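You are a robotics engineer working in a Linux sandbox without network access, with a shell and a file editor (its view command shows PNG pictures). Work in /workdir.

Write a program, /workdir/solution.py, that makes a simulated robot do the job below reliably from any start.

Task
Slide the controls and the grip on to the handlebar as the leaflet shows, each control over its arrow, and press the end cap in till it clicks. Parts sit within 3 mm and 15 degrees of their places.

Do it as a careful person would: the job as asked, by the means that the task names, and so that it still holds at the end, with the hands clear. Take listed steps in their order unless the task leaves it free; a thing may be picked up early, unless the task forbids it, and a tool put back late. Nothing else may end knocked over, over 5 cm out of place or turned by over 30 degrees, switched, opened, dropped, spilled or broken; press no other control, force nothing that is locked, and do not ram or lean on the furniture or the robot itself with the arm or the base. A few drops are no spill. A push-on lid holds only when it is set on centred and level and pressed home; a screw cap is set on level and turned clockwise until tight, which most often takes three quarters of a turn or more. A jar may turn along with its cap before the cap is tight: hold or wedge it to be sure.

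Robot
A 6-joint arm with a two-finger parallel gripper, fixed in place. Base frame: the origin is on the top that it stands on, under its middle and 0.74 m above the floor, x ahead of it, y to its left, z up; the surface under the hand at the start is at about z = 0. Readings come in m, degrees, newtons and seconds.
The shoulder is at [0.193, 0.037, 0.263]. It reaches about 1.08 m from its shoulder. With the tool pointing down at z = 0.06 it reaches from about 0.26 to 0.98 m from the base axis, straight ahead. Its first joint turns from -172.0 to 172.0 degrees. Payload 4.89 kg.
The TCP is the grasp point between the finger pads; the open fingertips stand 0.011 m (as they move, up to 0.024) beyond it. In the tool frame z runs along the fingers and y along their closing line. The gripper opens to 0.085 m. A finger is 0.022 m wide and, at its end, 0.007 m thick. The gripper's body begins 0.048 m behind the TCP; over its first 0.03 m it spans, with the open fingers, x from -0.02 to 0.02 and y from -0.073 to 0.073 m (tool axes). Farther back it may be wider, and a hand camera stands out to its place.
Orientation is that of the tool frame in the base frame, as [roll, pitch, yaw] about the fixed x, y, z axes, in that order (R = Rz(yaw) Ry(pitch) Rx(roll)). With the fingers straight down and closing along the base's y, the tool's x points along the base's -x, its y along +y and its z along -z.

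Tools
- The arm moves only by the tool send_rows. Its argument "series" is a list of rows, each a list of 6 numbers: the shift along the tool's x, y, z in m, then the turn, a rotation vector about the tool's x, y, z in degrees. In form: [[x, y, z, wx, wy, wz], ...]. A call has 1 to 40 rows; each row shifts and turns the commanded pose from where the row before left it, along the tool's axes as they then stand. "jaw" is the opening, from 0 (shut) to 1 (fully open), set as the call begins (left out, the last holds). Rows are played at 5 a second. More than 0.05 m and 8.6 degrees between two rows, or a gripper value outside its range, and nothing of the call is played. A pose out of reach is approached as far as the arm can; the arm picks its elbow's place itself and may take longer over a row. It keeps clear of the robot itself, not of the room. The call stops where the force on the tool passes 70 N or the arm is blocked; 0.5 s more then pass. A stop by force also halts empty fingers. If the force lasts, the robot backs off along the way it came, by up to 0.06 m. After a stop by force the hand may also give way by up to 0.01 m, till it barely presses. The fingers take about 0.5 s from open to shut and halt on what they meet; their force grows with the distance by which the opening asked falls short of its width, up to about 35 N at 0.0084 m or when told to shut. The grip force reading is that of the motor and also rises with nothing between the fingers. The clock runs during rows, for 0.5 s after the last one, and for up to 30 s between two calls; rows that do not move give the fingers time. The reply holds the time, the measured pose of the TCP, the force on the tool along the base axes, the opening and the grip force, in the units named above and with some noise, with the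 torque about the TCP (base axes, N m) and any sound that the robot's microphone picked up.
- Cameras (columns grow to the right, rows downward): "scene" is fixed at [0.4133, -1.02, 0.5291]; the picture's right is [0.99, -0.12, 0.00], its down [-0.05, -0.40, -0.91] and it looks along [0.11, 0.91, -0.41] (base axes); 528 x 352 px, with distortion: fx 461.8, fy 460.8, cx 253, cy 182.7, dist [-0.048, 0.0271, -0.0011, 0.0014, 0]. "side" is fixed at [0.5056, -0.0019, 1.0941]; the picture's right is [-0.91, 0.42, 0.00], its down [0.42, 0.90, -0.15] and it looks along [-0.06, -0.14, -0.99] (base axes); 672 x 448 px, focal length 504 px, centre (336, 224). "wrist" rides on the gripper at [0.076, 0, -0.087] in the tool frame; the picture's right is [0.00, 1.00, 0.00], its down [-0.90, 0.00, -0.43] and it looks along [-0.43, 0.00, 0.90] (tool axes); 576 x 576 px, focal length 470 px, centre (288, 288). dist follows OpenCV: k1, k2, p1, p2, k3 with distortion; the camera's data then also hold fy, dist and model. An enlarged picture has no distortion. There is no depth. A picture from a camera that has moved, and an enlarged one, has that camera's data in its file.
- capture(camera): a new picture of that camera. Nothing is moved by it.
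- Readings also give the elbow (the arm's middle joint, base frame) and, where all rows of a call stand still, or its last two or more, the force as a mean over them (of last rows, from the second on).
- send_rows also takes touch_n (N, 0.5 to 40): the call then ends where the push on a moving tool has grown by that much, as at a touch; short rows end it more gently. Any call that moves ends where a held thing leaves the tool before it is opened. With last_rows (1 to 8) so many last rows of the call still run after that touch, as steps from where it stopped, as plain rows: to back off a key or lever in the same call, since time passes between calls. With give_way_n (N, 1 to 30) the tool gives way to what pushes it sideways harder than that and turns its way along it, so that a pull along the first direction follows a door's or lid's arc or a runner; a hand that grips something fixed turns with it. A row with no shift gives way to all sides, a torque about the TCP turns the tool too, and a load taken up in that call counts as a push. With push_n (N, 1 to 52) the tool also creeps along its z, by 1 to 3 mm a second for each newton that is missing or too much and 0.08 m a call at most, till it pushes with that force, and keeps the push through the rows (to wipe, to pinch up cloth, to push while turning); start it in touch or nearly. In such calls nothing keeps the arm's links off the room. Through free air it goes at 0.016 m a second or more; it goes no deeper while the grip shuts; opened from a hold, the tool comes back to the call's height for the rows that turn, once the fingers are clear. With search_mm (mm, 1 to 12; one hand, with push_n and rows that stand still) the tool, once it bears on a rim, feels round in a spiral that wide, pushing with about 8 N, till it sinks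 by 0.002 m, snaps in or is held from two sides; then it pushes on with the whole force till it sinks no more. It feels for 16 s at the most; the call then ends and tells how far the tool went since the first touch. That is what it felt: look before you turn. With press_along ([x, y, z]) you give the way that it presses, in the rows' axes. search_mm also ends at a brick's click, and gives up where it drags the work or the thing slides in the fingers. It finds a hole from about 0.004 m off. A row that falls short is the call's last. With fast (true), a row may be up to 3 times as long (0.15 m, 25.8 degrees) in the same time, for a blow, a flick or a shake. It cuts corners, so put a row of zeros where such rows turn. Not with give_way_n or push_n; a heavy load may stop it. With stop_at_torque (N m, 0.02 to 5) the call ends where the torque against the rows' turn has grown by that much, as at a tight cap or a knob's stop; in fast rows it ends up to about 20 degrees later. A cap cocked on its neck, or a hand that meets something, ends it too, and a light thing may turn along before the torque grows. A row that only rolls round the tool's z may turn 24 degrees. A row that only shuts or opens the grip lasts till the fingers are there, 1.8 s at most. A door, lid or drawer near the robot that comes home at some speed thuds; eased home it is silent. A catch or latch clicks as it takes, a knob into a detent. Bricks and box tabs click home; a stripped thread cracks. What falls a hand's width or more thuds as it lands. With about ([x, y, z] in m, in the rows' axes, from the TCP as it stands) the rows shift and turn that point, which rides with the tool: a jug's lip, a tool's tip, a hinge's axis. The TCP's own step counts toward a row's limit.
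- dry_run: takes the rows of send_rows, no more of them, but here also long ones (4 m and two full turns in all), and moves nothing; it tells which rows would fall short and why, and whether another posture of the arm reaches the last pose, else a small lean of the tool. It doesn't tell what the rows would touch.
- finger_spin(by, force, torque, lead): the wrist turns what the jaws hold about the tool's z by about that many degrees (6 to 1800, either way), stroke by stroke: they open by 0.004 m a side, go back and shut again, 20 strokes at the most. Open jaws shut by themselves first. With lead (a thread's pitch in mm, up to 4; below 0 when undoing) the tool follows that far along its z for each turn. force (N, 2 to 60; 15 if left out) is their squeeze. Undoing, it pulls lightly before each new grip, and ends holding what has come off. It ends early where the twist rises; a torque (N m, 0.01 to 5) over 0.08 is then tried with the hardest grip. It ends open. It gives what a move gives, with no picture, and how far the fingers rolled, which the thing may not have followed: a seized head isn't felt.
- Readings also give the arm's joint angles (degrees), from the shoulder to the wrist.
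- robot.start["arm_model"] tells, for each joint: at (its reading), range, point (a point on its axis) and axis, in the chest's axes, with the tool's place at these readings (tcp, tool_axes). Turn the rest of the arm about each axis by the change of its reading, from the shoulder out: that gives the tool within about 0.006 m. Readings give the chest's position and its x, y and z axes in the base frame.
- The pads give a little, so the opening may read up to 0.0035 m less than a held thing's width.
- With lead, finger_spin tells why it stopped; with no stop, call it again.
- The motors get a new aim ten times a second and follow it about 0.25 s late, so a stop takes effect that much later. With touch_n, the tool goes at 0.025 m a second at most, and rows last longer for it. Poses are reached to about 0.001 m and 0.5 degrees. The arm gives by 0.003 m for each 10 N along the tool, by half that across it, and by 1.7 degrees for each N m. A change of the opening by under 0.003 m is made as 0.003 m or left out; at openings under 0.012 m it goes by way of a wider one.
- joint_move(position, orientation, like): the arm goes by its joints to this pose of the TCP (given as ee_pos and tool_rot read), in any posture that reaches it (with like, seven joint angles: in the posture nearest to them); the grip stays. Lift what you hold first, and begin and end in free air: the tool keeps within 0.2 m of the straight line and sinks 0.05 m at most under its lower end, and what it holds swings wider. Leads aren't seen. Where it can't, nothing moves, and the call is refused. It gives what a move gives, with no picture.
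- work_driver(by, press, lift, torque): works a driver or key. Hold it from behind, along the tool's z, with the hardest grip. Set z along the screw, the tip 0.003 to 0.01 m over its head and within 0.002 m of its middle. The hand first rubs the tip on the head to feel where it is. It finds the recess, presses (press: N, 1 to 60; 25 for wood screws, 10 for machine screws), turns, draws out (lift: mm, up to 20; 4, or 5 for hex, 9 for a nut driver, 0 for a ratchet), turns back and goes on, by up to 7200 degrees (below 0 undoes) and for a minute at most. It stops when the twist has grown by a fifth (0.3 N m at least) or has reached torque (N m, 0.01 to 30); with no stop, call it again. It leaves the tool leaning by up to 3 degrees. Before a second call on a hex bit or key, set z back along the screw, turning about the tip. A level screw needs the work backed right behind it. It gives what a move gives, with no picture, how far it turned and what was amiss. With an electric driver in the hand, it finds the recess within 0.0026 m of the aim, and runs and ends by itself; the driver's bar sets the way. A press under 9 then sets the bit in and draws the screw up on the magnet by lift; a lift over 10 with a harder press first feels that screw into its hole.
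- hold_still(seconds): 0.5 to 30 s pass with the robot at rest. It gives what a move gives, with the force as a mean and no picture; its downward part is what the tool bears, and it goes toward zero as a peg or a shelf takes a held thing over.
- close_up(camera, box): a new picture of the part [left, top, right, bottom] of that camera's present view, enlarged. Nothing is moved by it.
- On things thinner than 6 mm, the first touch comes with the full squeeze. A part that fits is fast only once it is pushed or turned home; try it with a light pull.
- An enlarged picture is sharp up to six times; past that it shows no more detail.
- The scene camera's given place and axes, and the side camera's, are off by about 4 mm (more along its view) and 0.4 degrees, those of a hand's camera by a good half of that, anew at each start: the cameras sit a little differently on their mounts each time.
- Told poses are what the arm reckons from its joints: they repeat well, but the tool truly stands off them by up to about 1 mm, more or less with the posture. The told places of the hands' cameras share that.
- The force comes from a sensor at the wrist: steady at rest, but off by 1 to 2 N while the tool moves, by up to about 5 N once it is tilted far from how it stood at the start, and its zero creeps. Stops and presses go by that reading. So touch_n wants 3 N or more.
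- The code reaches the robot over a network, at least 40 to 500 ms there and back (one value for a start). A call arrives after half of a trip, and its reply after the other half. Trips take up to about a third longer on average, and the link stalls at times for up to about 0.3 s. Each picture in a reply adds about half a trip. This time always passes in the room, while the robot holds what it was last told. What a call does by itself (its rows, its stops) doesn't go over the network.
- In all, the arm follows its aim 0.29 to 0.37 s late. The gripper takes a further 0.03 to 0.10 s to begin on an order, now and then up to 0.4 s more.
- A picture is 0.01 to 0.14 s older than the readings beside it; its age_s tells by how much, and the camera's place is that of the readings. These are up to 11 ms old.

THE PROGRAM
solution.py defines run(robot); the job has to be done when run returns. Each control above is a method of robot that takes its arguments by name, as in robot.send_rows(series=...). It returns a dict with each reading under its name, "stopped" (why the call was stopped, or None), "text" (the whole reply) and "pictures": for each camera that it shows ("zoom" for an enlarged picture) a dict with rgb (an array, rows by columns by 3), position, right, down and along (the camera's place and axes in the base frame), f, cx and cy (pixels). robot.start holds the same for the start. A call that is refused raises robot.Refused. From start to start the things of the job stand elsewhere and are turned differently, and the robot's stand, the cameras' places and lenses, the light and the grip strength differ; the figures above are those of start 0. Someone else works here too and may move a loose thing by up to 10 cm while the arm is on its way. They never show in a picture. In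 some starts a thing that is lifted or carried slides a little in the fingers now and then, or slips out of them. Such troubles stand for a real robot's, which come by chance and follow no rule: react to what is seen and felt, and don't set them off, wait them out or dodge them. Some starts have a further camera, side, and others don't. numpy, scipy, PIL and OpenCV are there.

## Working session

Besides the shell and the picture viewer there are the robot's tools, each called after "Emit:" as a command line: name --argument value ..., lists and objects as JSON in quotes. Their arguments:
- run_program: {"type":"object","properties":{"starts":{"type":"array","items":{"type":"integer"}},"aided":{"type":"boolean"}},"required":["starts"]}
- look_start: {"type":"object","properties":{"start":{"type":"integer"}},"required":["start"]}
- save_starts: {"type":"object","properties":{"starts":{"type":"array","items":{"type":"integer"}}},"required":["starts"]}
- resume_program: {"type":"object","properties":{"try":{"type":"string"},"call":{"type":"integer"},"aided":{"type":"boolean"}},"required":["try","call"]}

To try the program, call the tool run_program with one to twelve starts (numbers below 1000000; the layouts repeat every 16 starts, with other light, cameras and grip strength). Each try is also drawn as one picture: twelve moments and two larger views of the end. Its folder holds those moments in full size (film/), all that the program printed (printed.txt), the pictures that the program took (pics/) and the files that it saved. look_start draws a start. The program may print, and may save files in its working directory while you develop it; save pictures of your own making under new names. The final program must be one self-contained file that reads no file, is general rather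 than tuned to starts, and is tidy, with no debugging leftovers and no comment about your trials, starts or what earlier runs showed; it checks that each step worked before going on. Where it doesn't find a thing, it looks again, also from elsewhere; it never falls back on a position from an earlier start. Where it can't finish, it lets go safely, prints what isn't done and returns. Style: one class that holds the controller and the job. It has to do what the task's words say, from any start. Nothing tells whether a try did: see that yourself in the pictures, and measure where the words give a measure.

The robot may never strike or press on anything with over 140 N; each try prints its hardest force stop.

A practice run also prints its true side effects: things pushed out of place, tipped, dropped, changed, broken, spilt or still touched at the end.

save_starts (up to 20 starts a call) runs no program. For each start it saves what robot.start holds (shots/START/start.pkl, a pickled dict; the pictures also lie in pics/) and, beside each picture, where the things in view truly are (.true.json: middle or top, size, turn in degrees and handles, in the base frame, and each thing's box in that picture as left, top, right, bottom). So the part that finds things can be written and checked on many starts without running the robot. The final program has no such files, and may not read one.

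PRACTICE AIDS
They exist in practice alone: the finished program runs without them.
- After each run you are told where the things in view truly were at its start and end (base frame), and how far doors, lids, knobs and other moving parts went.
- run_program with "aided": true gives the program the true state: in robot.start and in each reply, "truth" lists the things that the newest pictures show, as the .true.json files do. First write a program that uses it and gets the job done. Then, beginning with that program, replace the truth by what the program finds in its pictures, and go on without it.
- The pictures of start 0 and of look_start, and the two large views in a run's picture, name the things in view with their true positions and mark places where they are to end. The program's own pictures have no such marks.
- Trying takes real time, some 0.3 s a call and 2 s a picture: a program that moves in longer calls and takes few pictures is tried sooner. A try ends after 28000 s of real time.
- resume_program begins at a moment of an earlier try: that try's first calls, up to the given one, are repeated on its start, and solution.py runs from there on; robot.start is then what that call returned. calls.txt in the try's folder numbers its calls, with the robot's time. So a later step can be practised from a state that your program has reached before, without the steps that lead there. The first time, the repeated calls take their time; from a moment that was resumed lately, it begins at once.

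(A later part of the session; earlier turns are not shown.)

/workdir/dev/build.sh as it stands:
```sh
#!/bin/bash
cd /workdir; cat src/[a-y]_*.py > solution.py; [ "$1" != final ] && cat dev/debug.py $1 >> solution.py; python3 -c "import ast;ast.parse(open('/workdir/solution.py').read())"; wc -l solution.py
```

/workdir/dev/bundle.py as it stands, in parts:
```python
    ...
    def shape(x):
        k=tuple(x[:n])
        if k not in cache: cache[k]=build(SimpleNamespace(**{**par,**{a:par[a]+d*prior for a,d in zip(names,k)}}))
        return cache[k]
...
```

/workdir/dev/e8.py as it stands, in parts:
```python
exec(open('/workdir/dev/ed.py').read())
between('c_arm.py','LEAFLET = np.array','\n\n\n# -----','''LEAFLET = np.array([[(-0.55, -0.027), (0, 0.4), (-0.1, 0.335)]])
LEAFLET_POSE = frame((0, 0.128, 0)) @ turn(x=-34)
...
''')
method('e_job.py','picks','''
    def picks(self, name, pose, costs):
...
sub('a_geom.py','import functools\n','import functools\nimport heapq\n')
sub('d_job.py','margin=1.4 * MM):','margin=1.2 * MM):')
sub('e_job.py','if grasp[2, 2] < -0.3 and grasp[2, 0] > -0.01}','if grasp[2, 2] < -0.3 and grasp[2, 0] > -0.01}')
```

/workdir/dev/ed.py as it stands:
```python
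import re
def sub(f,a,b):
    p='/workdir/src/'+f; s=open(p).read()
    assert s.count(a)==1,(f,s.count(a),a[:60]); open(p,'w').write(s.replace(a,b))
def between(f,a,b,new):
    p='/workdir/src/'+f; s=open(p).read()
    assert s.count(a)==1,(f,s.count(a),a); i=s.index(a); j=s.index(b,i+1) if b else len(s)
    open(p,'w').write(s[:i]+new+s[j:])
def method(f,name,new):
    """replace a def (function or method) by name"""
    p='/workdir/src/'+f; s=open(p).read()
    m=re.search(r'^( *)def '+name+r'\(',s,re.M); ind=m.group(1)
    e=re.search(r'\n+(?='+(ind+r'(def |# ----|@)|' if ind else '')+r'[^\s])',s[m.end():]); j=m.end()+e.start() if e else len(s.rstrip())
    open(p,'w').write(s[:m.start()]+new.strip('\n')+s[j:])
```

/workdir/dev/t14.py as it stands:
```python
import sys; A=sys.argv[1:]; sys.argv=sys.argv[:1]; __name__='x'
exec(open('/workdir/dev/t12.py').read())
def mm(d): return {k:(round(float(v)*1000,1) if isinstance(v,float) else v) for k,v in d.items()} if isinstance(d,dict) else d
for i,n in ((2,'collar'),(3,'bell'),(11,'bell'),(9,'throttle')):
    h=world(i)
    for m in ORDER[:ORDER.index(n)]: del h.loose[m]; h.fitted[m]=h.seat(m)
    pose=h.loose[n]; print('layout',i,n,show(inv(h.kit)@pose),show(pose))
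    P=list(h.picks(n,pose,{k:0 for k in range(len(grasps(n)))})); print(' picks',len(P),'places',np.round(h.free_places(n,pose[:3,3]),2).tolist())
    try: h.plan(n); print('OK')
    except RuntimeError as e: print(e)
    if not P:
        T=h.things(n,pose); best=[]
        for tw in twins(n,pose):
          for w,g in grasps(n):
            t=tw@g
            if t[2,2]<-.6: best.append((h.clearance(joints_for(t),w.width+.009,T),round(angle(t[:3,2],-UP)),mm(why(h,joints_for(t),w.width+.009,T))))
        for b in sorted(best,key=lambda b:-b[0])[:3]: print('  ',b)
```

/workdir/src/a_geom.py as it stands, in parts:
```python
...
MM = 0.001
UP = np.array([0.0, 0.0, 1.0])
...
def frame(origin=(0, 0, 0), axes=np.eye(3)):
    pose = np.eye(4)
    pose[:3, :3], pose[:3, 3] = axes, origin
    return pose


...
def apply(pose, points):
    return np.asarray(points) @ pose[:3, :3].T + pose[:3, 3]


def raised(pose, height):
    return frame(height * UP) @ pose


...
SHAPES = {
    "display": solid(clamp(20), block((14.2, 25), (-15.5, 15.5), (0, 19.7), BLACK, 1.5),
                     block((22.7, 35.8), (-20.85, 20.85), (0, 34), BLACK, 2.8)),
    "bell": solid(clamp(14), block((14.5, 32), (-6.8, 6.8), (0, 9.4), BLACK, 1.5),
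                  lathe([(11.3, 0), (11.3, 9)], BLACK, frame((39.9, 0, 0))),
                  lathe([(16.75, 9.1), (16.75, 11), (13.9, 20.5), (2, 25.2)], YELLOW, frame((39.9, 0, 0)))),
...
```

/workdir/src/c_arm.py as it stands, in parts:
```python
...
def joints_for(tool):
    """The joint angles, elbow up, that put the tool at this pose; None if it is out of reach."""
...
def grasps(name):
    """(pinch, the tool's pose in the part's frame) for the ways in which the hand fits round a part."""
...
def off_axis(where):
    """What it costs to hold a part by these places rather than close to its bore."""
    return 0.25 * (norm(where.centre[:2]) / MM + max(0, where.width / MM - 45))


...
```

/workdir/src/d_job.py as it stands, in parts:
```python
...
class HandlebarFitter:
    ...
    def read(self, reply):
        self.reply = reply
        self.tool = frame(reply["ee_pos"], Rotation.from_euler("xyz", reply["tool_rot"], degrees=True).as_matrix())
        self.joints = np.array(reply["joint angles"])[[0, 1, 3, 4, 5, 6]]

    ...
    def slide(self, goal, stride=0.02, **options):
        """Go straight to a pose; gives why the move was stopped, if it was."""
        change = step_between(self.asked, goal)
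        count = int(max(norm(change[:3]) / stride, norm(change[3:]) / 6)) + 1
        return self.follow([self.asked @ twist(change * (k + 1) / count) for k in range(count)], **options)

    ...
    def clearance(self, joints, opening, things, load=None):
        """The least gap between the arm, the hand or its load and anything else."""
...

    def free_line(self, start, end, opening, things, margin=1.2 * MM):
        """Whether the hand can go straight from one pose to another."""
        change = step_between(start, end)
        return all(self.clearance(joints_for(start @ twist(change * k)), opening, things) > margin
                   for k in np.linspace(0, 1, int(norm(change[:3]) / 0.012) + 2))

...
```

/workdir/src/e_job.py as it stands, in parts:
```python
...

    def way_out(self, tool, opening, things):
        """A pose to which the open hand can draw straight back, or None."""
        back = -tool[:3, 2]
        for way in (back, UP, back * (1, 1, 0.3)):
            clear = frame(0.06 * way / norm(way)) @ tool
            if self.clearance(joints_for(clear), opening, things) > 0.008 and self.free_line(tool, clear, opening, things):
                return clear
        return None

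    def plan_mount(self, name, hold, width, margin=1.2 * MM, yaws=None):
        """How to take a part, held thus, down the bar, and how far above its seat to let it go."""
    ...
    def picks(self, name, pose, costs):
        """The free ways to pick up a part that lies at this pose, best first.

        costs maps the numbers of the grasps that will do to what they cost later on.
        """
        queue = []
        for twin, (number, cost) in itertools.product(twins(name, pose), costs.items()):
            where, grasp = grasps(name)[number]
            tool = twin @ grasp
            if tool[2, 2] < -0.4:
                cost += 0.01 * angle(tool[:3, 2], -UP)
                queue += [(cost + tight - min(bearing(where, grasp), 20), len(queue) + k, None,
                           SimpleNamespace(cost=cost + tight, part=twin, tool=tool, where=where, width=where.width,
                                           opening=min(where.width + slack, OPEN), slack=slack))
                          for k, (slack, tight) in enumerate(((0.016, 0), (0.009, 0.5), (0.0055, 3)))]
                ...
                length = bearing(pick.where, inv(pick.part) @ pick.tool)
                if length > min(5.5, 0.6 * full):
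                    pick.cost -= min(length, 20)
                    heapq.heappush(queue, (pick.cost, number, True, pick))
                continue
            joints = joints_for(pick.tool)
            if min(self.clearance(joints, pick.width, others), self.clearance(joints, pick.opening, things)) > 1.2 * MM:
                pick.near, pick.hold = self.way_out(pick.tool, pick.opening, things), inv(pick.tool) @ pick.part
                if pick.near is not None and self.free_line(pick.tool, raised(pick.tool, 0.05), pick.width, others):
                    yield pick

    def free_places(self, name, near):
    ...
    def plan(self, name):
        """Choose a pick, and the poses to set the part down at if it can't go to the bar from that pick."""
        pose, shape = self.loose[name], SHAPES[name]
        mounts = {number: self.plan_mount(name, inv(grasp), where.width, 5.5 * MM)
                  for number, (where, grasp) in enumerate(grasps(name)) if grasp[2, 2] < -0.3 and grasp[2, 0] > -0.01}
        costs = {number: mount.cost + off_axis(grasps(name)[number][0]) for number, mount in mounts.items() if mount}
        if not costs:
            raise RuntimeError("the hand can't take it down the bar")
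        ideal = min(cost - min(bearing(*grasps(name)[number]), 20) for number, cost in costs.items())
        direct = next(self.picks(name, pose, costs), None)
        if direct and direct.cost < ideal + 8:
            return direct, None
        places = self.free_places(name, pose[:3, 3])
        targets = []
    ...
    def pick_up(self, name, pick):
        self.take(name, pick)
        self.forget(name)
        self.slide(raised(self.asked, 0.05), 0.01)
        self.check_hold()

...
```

```bash
cd /workdir; cat > dev/e9.py <<'EOF'
exec(open('/workdir/dev/ed.py').read())
sub('c_arm.py','return 0.25 * (norm','return 0.3 * (norm')
sub('e_job.py','''for number, (where, grasp) in enumerate(grasps(name)) if grasp[2, 2] < -0.3 and grasp[2, 0] > -0.01}''','''for number, (where, grasp) in enumerate(grasps(name))
                  if grasp[2, 2] < -0.3 and grasp[2, 0] > -0.01 and where.width < 0.045 and where.closing[2] < 1}''')
sub('e_job.py','''                if pick.near is not None and self.free_line(pick.tool, raised(pick.tool, 0.05), pick.width, others):
                    yield pick
''','''                core = apply(pick.hold, 0.8 * shape.skin[::6] + 0.2 * shape.middle)
                for pick.lifted in (raised(pick.tool, 0.05), pick.near) if pick.near is not None else ():
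                    if self.free_line(raised(pick.tool, 0.003), pick.lifted, pick.width, others, load=core):
                        yield pick
                        break
''')
sub('e_job.py','''        queue = []
''','''        shape, queue = SHAPES[name], []
''')
sub('d_job.py','margin=1.2 * MM):','margin=1.2 * MM, load=None):')
sub('d_job.py','opening, things) > margin\n','opening, things, load) > margin\n')
sub('e_job.py','self.slide(raised(self.asked, 0.05), 0.01)','self.slide(frame((pick.lifted - pick.tool)[:3, 3]) @ self.asked, 0.01)')
method('e_job.py','way_out','''
    def way_out(self, tool, opening, things):
        """A pose to which the open hand can draw straight back, or None."""
        back = -tool[:3, 2]
        for length, way in itertools.product((0.06, 0.1), (back, UP, back * (1, 1, 0.3))):
            clear = frame(length * way / norm(way)) @ tool
            if self.clearance(joints_for(clear), opening, things) > 0.008 and self.free_line(tool, clear, opening, things):
                return clear
        return None
''')
EOF
python3 dev/e9.py; python3 dev/t14.py | tail -5; bash dev/build.sh
```

```text
 picks 76 places [[0.45, -0.31, 0.0], [0.47, -0.42, 0.0], [0.36, -0.4, 0.0], [0.34, -0.29, 0.0]]
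OK
layout 9 throttle [ 274.3 -135.3    9. ] yaw 122.0 up [0. 0.] tilt 0.0 [ 165.7 -199.7    9. ] yaw -58.0 up [0. 0.] tilt 0.0
 picks 26 places [[0.53, -0.14, 0.0], [0.56, -0.03, 0.0], [0.05, -0.41, 0.0], [0.65, -0.14, 0.0]]
OK
1494 solution.py
```

```bash
cd /workdir; cat src/a_geom.py src/b_vision.py
```

```text
"""Fit the handlebar kit: display, bell, brake lever, throttle, collar, grip and end cap.

Poses are 4x4 matrices in metres; shapes are written in millimetres.  A part's frame has its
origin in the middle of its bore's lower end, z along the bore and x towards its body.  The
stand's frame lies on the table under the bar, with x along the THROTTLE arrow.
"""
import functools
import heapq
import itertools
from types import SimpleNamespace

import cv2
import numpy as np
from numpy.linalg import inv, norm
from scipy.spatial import ConvexHull, cKDTree
from scipy.spatial.transform import Rotation

MM = 0.001
UP = np.array([0.0, 0.0, 1.0])


# ------------------------------------------------------------------------------------ poses

def frame(origin=(0, 0, 0), axes=np.eye(3)):
    pose = np.eye(4)
    pose[:3, :3], pose[:3, 3] = axes, origin
    return pose


def turn(x=0.0, y=0.0, z=0.0):
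    """The pose turned by this rotation vector, in degrees."""
    return frame(axes=cv2.Rodrigues(np.radians([x, y, z], dtype=float))[0])


def twist(step):
    """The pose of a shift (m) and a rotation vector (degrees), as in a row."""
    return frame(step[:3]) @ turn(*step[3:6])


def step_between(start, end):
    """The shift and the rotation vector from one pose to another, in the first one's axes."""
    change = inv(start) @ end
    return np.r_[change[:3, 3], Rotation.from_matrix(change[:3, :3]).as_rotvec(degrees=True)]


def apply(pose, points):
    return np.asarray(points) @ pose[:3, :3].T + pose[:3, 3]


def raised(pose, height):
    return frame(height * UP) @ pose


def heading(vector):
    return np.degrees(np.arctan2(vector[1], vector[0]))


def angle(a, b):
    return np.degrees(np.arccos(np.clip(np.dot(a, b) / (norm(a) * norm(b)), -1, 1)))


def swing(a, b):
    """The shortest turn that takes direction a to direction b."""
    axis = np.cross(a, b)
    return turn(*angle(a, b) * (axis / norm(axis) if norm(axis) > 1e-9 else np.array([0, 1, 0])))


def hand_axes(azimuth, lean):
    """A hand with its camera towards the azimuth and its body leaning away from that side."""
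    return turn(z=azimuth) @ turn(x=180) @ turn(y=lean)


# ----------------------------------------------------------------------------------- shapes

PLAIN, BLACK, YELLOW, BROWN, RED, BLUE, GREEN, GREY = range(8)


def block(x, y, z, colour, bevel=0.0):
    """A box with rounded edges, as a list of one convex piece."""
    ball = np.array([d for d in itertools.product((-1, 0, 1), repeat=3) if any(d)], float)
    ball *= bevel / norm(ball, axis=1, keepdims=True)
    core = itertools.product(*[(low + bevel, high - bevel) for low, high in (x, y, z)])
    return [(np.concatenate([corner + ball for corner in core]), colour)]


def circle(radius, z, count=32):
    around = np.linspace(0, 2 * np.pi, count + 1)
    return np.c_[radius * np.cos(around), radius * np.sin(around), np.full(count + 1, z)]


def lathe(profile, colour, place=np.eye(4)):
    """A convex body of revolution from (radius, height) pairs."""
    return [(apply(place, np.concatenate([circle(r, z) for r, z in profile])), colour)]


def tube(inner, outer, height, colour, bevel=0.0):
    wall = [(inner, 0), (inner, height), (outer, bevel), (outer, height - bevel), (outer - bevel, 0),
            (outer - bevel, height)]
    rims = np.array([circle(r, z) for r, z in wall])
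    return [(rims[:, k:k + 2].reshape(-1, 3), colour) for k in range(rims.shape[1] - 1)]


def strip(path, half_x, half_y, colour):
    """A bent bar along (x, z) points."""
    cuts = [[(x + a, b, z) for a in (-half_x, half_x) for b in (-half_y, half_y)] for x, z in path]
    return [(np.array(low + high, float), colour) for low, high in zip(cuts, cuts[1:])]


def solid(*groups, spacing=2.5):
    """Join convex pieces into a shape with corners for drawing and skin points for touching."""
    corners, colours, skin = [], [], []
    for points, colour in itertools.chain(*groups):
        points = np.unique(np.round(points, 3), axis=0)
        hull = ConvexHull(points)
        corners.append(points[hull.vertices] * MM)
        colours.append(colour)
        for a, b, c in points[hull.simplices]:
            n = int(max(norm(b - a), norm(c - a), norm(c - b)) / spacing) + 1
            i, j = np.triu_indices(n + 1)
            skin.append(a + np.outer(i / n, b - a) + np.outer(1 - j / n, c - a))
    skin = np.concatenate(skin)
    skin = skin[np.unique(np.round(skin / spacing), axis=0, return_index=True)[1]] * MM
    ends = np.cumsum([0] + [len(c) for c in corners])
    coloured = np.concatenate([c for c, colour in zip(corners, colours) if colour != GREY] or corners)
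    return SimpleNamespace(
        corners=np.concatenate(corners), spans=list(zip(ends, ends[1:])), colours=colours,
        centres=np.array([c.mean(0) for c in corners]), skin=skin,
        middle=(coloured.min(0) + coloured.max(0)) / 2, radius=norm(np.ptp(coloured, axis=0)) / 2)


def clamp(height):
    """The clamp ring that three of the controls share, with its screw lug."""
    return tube(11.4, 15.4, height, BLACK) + block((-21.3, -14), (-4.85, 4.85), (0.9, height - 0.9), BLACK, 1)


def arrow(azimuth, colour):
    """One quarter of the stand's label: an arrow and the dark border beyond it."""
    z = (22, 22.1)
    flat = [(x, y, level) for x, y in ((25.4, -15.2), (25.4, 15.2), (46.75, 0)) for level in z]
    pieces = [(np.array(flat), colour)] + block((70.4, 72), (-72, 72), z, BLACK) + block((72, 73), (-73, 73), z, GREY)
    return [(apply(turn(z=azimuth), points), shade) for points, shade in pieces]


BLADE = [(49, 20), (55, 30), (56.5, 40), (55.3, 50), (53.3, 60), (52, 78), (53, 90), (55.5, 100), (63, 122), (64, 129)]
SHAPES = {
    "display": solid(clamp(20), block((14.2, 25), (-15.5, 15.5), (0, 19.7), BLACK, 1.5),
                     block((22.7, 35.8), (-20.85, 20.85), (0, 34), BLACK, 2.8)),
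    "bell": solid(clamp(14), block((14.5, 32), (-6.8, 6.8), (0, 9.4), BLACK, 1.5),
                  lathe([(11.3, 0), (11.3, 9)], BLACK, frame((39.9, 0, 0))),
                  lathe([(16.75, 9.1), (16.75, 11), (13.9, 20.5), (2, 25.2)], YELLOW, frame((39.9, 0, 0)))),
    "lever": solid(clamp(20), block((14.5, 55.4), (-7.55, 7.55), (0, 19.8), BLACK, 1.5),
                   lathe([(4.7, 7), (4.7, 19.6)], YELLOW, frame((27.9, 0, 10.4)) @ turn(x=-90)),
                   strip(BLADE, 4.6, 5.5, GREY)),
    "throttle": solid(tube(11.4, 19.35, 22, BLACK), block((18, 33), (-5.8, 5.8), (0, 20.2), BLACK, 1.5),
                      block((31.2, 49.7), (-10.8, 10.8), (0, 20.5), BLUE, 3.6)),
    "collar": solid(tube(11.4, 17.4, 10, RED, 0.7)),
    "grip": solid(lathe([(16.3, 0), (16.3, 5)], BROWN), lathe([(15.6, 5), (15.6, 84)], BROWN),
                  lathe([(16.3, 84), (16.3, 90)], BROWN)),
    "cap": solid(lathe([(7, 0), (8.3, 3), (8.3, 14)], RED), lathe([(15.95, 14), (15.95, 21.8), (14, 24)], RED)),
}
ARROWS = {BLUE: 0, BLACK: 90, YELLOW: 180, GREEN: 270}
BAR = solid(lathe([(21, 22), (21, 49)], GREY), lathe([(11.1, 49), (11.1, 226)], GREY))
LABEL = solid(*[arrow(azimuth, colour) for colour, azimuth in ARROWS.items()], spacing=50)
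BORE = solid(lathe([(8.9, 225.95), (8.9, 226)], BLACK))
LABEL_TOP = 22 * MM
BAR_TOP = 226 * MM
ROUND = ("collar", "grip", "cap")
MARK = {"display": BLACK, "bell": YELLOW, "lever": BLACK, "throttle": BLUE,
        "collar": RED, "grip": BROWN, "cap": RED}
# The ways a part can lie, each as the direction of its own frame that is then on top.
RESTS = {
    "display": [(0, 0, 1), (-1, 0, 0), (0, 1, 0), (0, -1, 0), (-0.4, 0, -1), (1, 0, -0.5)],
    "bell": [(0, 0, 1), (0.2, 0, -1), (0, 1, 0), (0, -1, 0)],
    "lever": [(0, 0, 1), (0, 1, 0.1), (0, -1, 0.1)],
    "throttle": [(0, 0, 1), (0.2, 1, 0), (0.2, -1, 0)],
    "collar": [(0, 0, 1), (1, 0, 0)],
    "grip": [(0, 0, 1), (1, 0, 0)],
    "cap": [(0, 0, 1), (0, 0, -1), (1, 0, 0), (1, 0, 0.69)],
}
# Ways to set down a part that is too far over to be stood up in one move.
HALFWAY = {"display": [(-1, 0, 0)], "bell": [(1, 0, 0.4)], "cap": [(1, 0, 0)]}


# ----------------------------------------------------------------------------------- vision

def make_view(picture, white=None, distance=0.5):
    """Sort a picture's pixels by colour.  distance is roughly how far off the things are."""
    rgb = cv2.GaussianBlur(picture["rgb"].astype(np.float32), (0, 0), 0.7)
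    if white is None:
        white = np.percentile(rgb.reshape(-1, 3), 80, axis=0)
    rgb *= (np.mean(white) / white).astype(np.float32)
    hue, saturation, value = cv2.split(cv2.cvtColor(rgb, cv2.COLOR_RGB2HSV))
    small = cv2.resize(value, None, fx=1 / 8, fy=1 / 8, interpolation=cv2.INTER_AREA)
    span = int(0.05 * picture["f"] / distance / 8) | 1
    light = cv2.blur(cv2.morphologyEx(small, cv2.MORPH_CLOSE, np.ones((span, span))), (span, span))
    light = cv2.resize(np.maximum(light, 0.55 * np.percentile(small, 85)), value.shape[::-1])
    vivid = (saturation > 0.36) & (saturation * value > 0.1 * light)
    labels = np.select(
        [vivid & ((hue < 13) | (hue > 335)), vivid & (hue < 33), vivid & (hue < 65) & (saturation > 0.45),
         vivid & (hue > 95) & (hue < 175), vivid & (hue > 190) & (hue < 250), value < 0.36 * light],
        [RED, BROWN, YELLOW, GREEN, BLUE, BLACK], PLAIN).astype(np.uint8)
    red, green, blue = cv2.split(rgb)
    warm = (red - blue) / (red + blue + 0.1 * light)
    ruddy = (red - green) / (red + green + 0.1 * light)
    signals = {BLACK: -np.minimum(value / light, 0.8) / 0.5, YELLOW: warm / 0.45, BROWN: warm / 0.3,
               BLUE: -warm / 0.45, RED: ruddy / 0.5, GREEN: -ruddy / 0.3}
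    axes = np.c_[picture["right"], picture["down"], picture["along"]]
    return SimpleNamespace(
        pose=frame(picture["position"], axes), f=picture["f"], raw=picture["rgb"], labels=labels, signals=signals,
        centre=np.array([picture["cx"], picture["cy"]]) - 0.5, hidden=np.zeros_like(labels))


def project(view, points):
    """Pixels and depths of points of the base frame."""
    local = (np.asarray(points) - view.pose[:3, 3]) @ view.pose[:3, :3]
    depth = np.maximum(local[..., 2], 0.005)
    return view.centre + view.f * local[..., :2] / depth[..., None], depth


def on_level(view, pixel, height):
    """The point at this height that the pixel shows."""
    ray = view.pose[:3, :3] @ np.r_[(pixel - view.centre) / view.f, 1]
    return view.pose[:3, 3] + ray * (height - view.pose[2, 3]) / min(ray[2], -0.05)


def sample(image, pixels, outside=0):
    grid = np.asarray(pixels, np.float32).reshape(len(pixels), -1, 2)
    blend = cv2.INTER_NEAREST if image.dtype == np.uint8 else cv2.INTER_LINEAR
    return cv2.remap(image, grid, None, blend, borderValue=outside).reshape(np.shape(pixels)[:-1] + image.shape[2:])


def draw(shape, pose, view, size=None):
    """The shape's colours as the view would show them, and each piece's outline as corner numbers."""
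    canvas = np.zeros(size or view.labels.shape, np.uint8)
    pixels = project(view, apply(pose, shape.corners))[0].astype(np.float32)
    fine = np.round(pixels * 16).astype(np.int32)
    outlines = {}
    for k in np.argsort(-project(view, apply(pose, shape.centres))[1]):
        first, last = shape.spans[k]
        outlines[k] = first + cv2.convexHull(pixels[first:last], returnPoints=False)[:, 0]
        cv2.fillConvexPoly(canvas, fine[outlines[k]], shape.colours[k], shift=4)
    return canvas, outlines


def grown(mask, pixels):
    width = 2 * max(1, int(round(pixels))) + 1
    return cv2.dilate((mask > 0).astype(np.uint8), np.ones((width, width), np.uint8))


def edge_matches(shape, pose, view, reach):
    """Points of the shape's outline, their normals and the picture's edges within reach of them."""
    canvas, outlines = draw(shape, pose, view)
    pixels, depth = project(view, apply(pose, shape.corners))
    scale = view.f / np.median(depth)
    a = np.concatenate(list(outlines.values()))
    b = np.concatenate([np.roll(o, -1) for o in outlines.values()])
    colours = np.concatenate([np.full(len(o), shape.colours[k]) for k, o in outlines.items()])
    along = pixels[b] - pixels[a]
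    length = norm(along, axis=1) + 1e-9
    marks = np.r_[0, np.cumsum(length)]
    spots = np.arange(0.5, marks[-1], max(2.0, 1.2 * MM * scale))
    side = np.searchsorted(marks, spots) - 1
    share = ((spots - marks[side]) / length[side])[:, None]
    points = shape.corners[a[side]] * (1 - share) + shape.corners[b[side]] * share
    normals = along[side][:, ::-1] * [1, -1] / length[side, None]
    at = project(view, apply(pose, points))[0]
    colours = colours[side]
    keep = (sample(canvas, at + 2.2 * normals, 1) == 0) & (sample(canvas, at - normals) == colours)
    keep &= (sample(view.hidden, at, 1) == 0) & (colours != GREY)
    points, normals, at, colours = points[keep], normals[keep], at[keep], colours[keep]
    found, strength = at.copy(), np.zeros(len(at))
    pitch = max(1.0, reach * scale / 30)
    half = int(np.ceil(max(reach * scale / pitch, 2))) + 3
    offsets = np.arange(-half, half + 1) * pitch
    for colour in set(colours):
        rows = np.flatnonzero(colours == colour)
        lines = at[rows, None] + offsets[:, None] * normals[rows, None]
        profile = sample(view.signals[colour], lines, np.nan)
        drop = np.nan_to_num(profile[:, :-4] + profile[:, 1:-3] - profile[:, 3:-1] - profile[:, 4:]) / 2
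        drop *= sample(view.hidden, lines[:, 2:-2], 1) == 0
        nearness = 1 - 0.5 * (offsets[2:-2] / offsets[-1]) ** 2
        peak = 1 + np.argmax((drop * nearness)[:, 1:-1], axis=1)
        before, top, after = (drop[np.arange(len(rows)), peak + k] for k in (-1, 0, 1))
        between = np.clip((after - before) / np.maximum(4 * top - 2 * before - 2 * after, 1e-6), -1, 1)
        found[rows] += (offsets[peak + 2] + between * pitch)[:, None] * normals[rows]
        strength[rows] = np.clip((top - 0.12) / 0.3, 0, 1)
    return SimpleNamespace(points=points, normals=normals, found=found, strength=strength, scale=scale)


def refine(shape, pose, views, play, reaches=(6, 4, 2.5, 1.5, 1, 0.7), axes=np.eye(3), lens=False):
    """Fit the shape's outline to the views' edges.

    play is how far the pose may be off (mm and degrees, along the axes) and reaches how far
    each round looks (mm).  With lens, the camera's error on its mount is fitted too.  Gives the
    pose, the share of the outline that lies on an edge, and the camera's error.
    """
    play = np.r_[play, [2, 2, 2, 0.3, 0.3, 0.3] * lens] * np.tile([MM] * 3 + [1] * 3, 1 + lens)
    guess = np.zeros(len(play))
    pivot = frame(apply(pose, shape.middle), axes)

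    def state(x):
        fix = twist(x[6:] * play[6:]) if lens else np.eye(4)
        return pivot @ twist(x[:6] * play[:6]) @ inv(pivot) @ pose, fix

    def gaps(x):
        placed, fix = state(x)
        return np.concatenate([
            np.sum(m.normals * (project(v, apply(v.pose @ inv(v.pose @ fix) @ placed, m.points))[0]
                                - m.found), axis=1) / m.scale for v, m in zip(views, matches)])

    for reach in np.array(reaches) * MM:
        placed, fix = state(guess)
        matches = [edge_matches(shape, v.pose @ inv(v.pose @ fix) @ placed, v, reach) for v in views]
        strength = np.concatenate([m.strength for m in matches])
        if strength.sum() < 12:
            return pose, 0.0, np.eye(4)
        for _ in range(3):
            gap = gaps(guess)
            slope = np.array([gaps(guess + d) - gap for d in 0.01 * np.eye(len(play))]).T / 0.01
            weight = strength / (1 + (gap / (0.35 * reach)) ** 2) / (0.6 * reach) ** 2
            guess -= np.linalg.solve(slope.T * weight @ slope + np.eye(len(play)), slope.T * weight @ gap + guess)
    near = np.maximum(0.5 * MM, np.concatenate([np.full(len(m.points), 1 / m.scale) for m in matches]))
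    placed, fix = state(guess)
    return placed, float(np.mean((strength > 0.2) & (np.abs(gaps(guess)) < near))), fix


def find_label(view):
    """The best match of the stand's coloured arrows in a view: its merit and the stand's pose."""
    cell = 2.5 * MM
    x, y = np.meshgrid(*[np.arange(-1.0, 1.0, cell)] * 2)
    labels = sample(view.labels, project(view, np.dstack([x, y, np.full_like(x, LABEL_TOP)]))[0])
    spots = {}
    for colour, weight in ((GREEN, 0.6), (BLUE, 0.3), (YELLOW, 0.3)):
        mask = (labels == colour).astype(np.float32)
        spots[colour] = weight * np.maximum(cv2.blur(mask, (5, 5)) - 1.5 * cv2.blur(mask, (23, 23)), 0)
    best = (0.0, np.eye(4))
    for yaw in range(0, 360, 5):
        offsets = {c: np.round(turn(z=yaw + ARROWS[c])[:2, 0] * 31 * MM / cell).astype(int) for c in spots}
        merit = sum(np.roll(spots[c], -offsets[c], (1, 0)) for c in spots)
        at = np.unravel_index(np.argmax(merit), merit.shape)
        if merit[at] > best[0]:
            best = (float(merit[at]), frame((x[at], y[at], 0)) @ turn(z=yaw))
    return best


def agreement(canvas, labels, hidden):
    """How well a drawn shape covers pixels of its colours and no others, at each place in a window."""
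    size = np.sqrt(np.count_nonzero(canvas))
    filled = cv2.morphologyEx(grown(canvas, 0), cv2.MORPH_CLOSE, np.ones((int(size * 0.7) | 1,) * 2),
                              borderType=cv2.BORDER_CONSTANT, borderValue=0)
    rim = (grown(canvas, 0.2 * size) > 0) & (filled == 0)
    bore = (filled > 0) & (grown(canvas, 0) == 0)
    total, merit = 0.0, 0.0
    for colour in set(np.unique(canvas)) - {PLAIN, GREY}:
        weight = 1.0 if colour == BLACK else 2.0
        want = canvas == colour
        total += weight * want.sum()
        kernel = weight * (want - 0.8 * (rim | (bore & (colour != BLACK))) - 0.8 * ((canvas > 0) & ~want
                                                                                 & (colour != BLACK)))
        seen = np.where(hidden > 0, 0.3, labels == colour)
        merit = merit + cv2.matchTemplate(seen.astype(np.float32), kernel.astype(np.float32), cv2.TM_CCORR)
    return merit / max(total, 1)


def find_part(name, view, place, level, rests):
    """Try the part in these ways of lying near a place: (merit, rest, pose), best first."""
    shape, found = SHAPES[name], []
    pixel, depth = project(view, place)
    shrink = depth / view.f / (1.1 * MM)
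    span, slack = int(shape.radius / MM) + 12, 28
    reach = np.arange(-span - slack, span + slack + 1) / shrink
    window = pixel + np.dstack(np.meshgrid(reach, reach))
    labels, hidden = sample(view.labels, window), sample(view.hidden, window, 1)
    small = SimpleNamespace(pose=view.pose, f=view.f * shrink, centre=(view.centre - pixel) * shrink + span)
    for up in rests:
        for yaw in range(0, 360, 360 if name in ROUND and not any(up[:2]) else 15):
            pose = resting(shape, up, yaw, place, level)
            canvas = draw(shape, pose, small, (2 * span + 1,) * 2)[0]
            _, merit, _, at = cv2.minMaxLoc(agreement(canvas, labels, hidden))
            height = apply(pose, shape.middle)[2]
            slid = on_level(view, pixel + (np.array(at) - slack) / shrink, height) - on_level(view, pixel, height)
            found.append((merit, up, frame(slid) @ pose))
    return sorted(found, key=lambda match: -match[0])


def resting(shape, up, yaw, place, level):
    """The shape lying with its own direction up on top, its middle over the place."""
    pose = turn(z=yaw) @ swing(up, UP)
    middle = apply(pose, shape.middle)
    lowest = apply(pose, shape.corners)[:, 2].min()
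    return frame((place[0] - middle[0], place[1] - middle[1], level - lowest)) @ pose


def showing(shape, pose, view):
    """The share of the shape that the view has in sight, and the share of that in the right colours."""
    in_sight = np.mean(sample(view.hidden, project(view, apply(pose, shape.skin[::5]))[0], 1) == 0)
    if in_sight < 0.1:
        return 0.0, 0.0
    canvas = draw(shape, pose, view)[0]
    open_to_view = (canvas != PLAIN) & (canvas != GREY) & (view.hidden == 0)
    return in_sight, np.sum(open_to_view & (canvas == view.labels)) / max(1, open_to_view.sum())


def blobs(view, colour):
    """Where patches of this colour lie, taken to be at about a part's height."""
    mask = ((view.labels == colour) & (view.hidden == 0)).astype(np.uint8)
    thickness = cv2.distanceTransform(cv2.morphologyEx(mask, cv2.MORPH_CLOSE, np.ones((3, 3))), cv2.DIST_L2, 3)
    scale = view.f / view.pose[2, 3]
    weight = cv2.GaussianBlur(grown(thickness > 1.8 * MM * scale, 0).astype(np.float32), (0, 0), 0.012 * scale)
    places = []
    while len(places) < 14:
        _, most, _, at = cv2.minMaxLoc(weight)
        if most < 0.08:
            break
        places.append(on_level(view, np.array(at), 0.02))
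        cv2.circle(weight, at, int(0.045 * scale), 0, -1)
    return places
```

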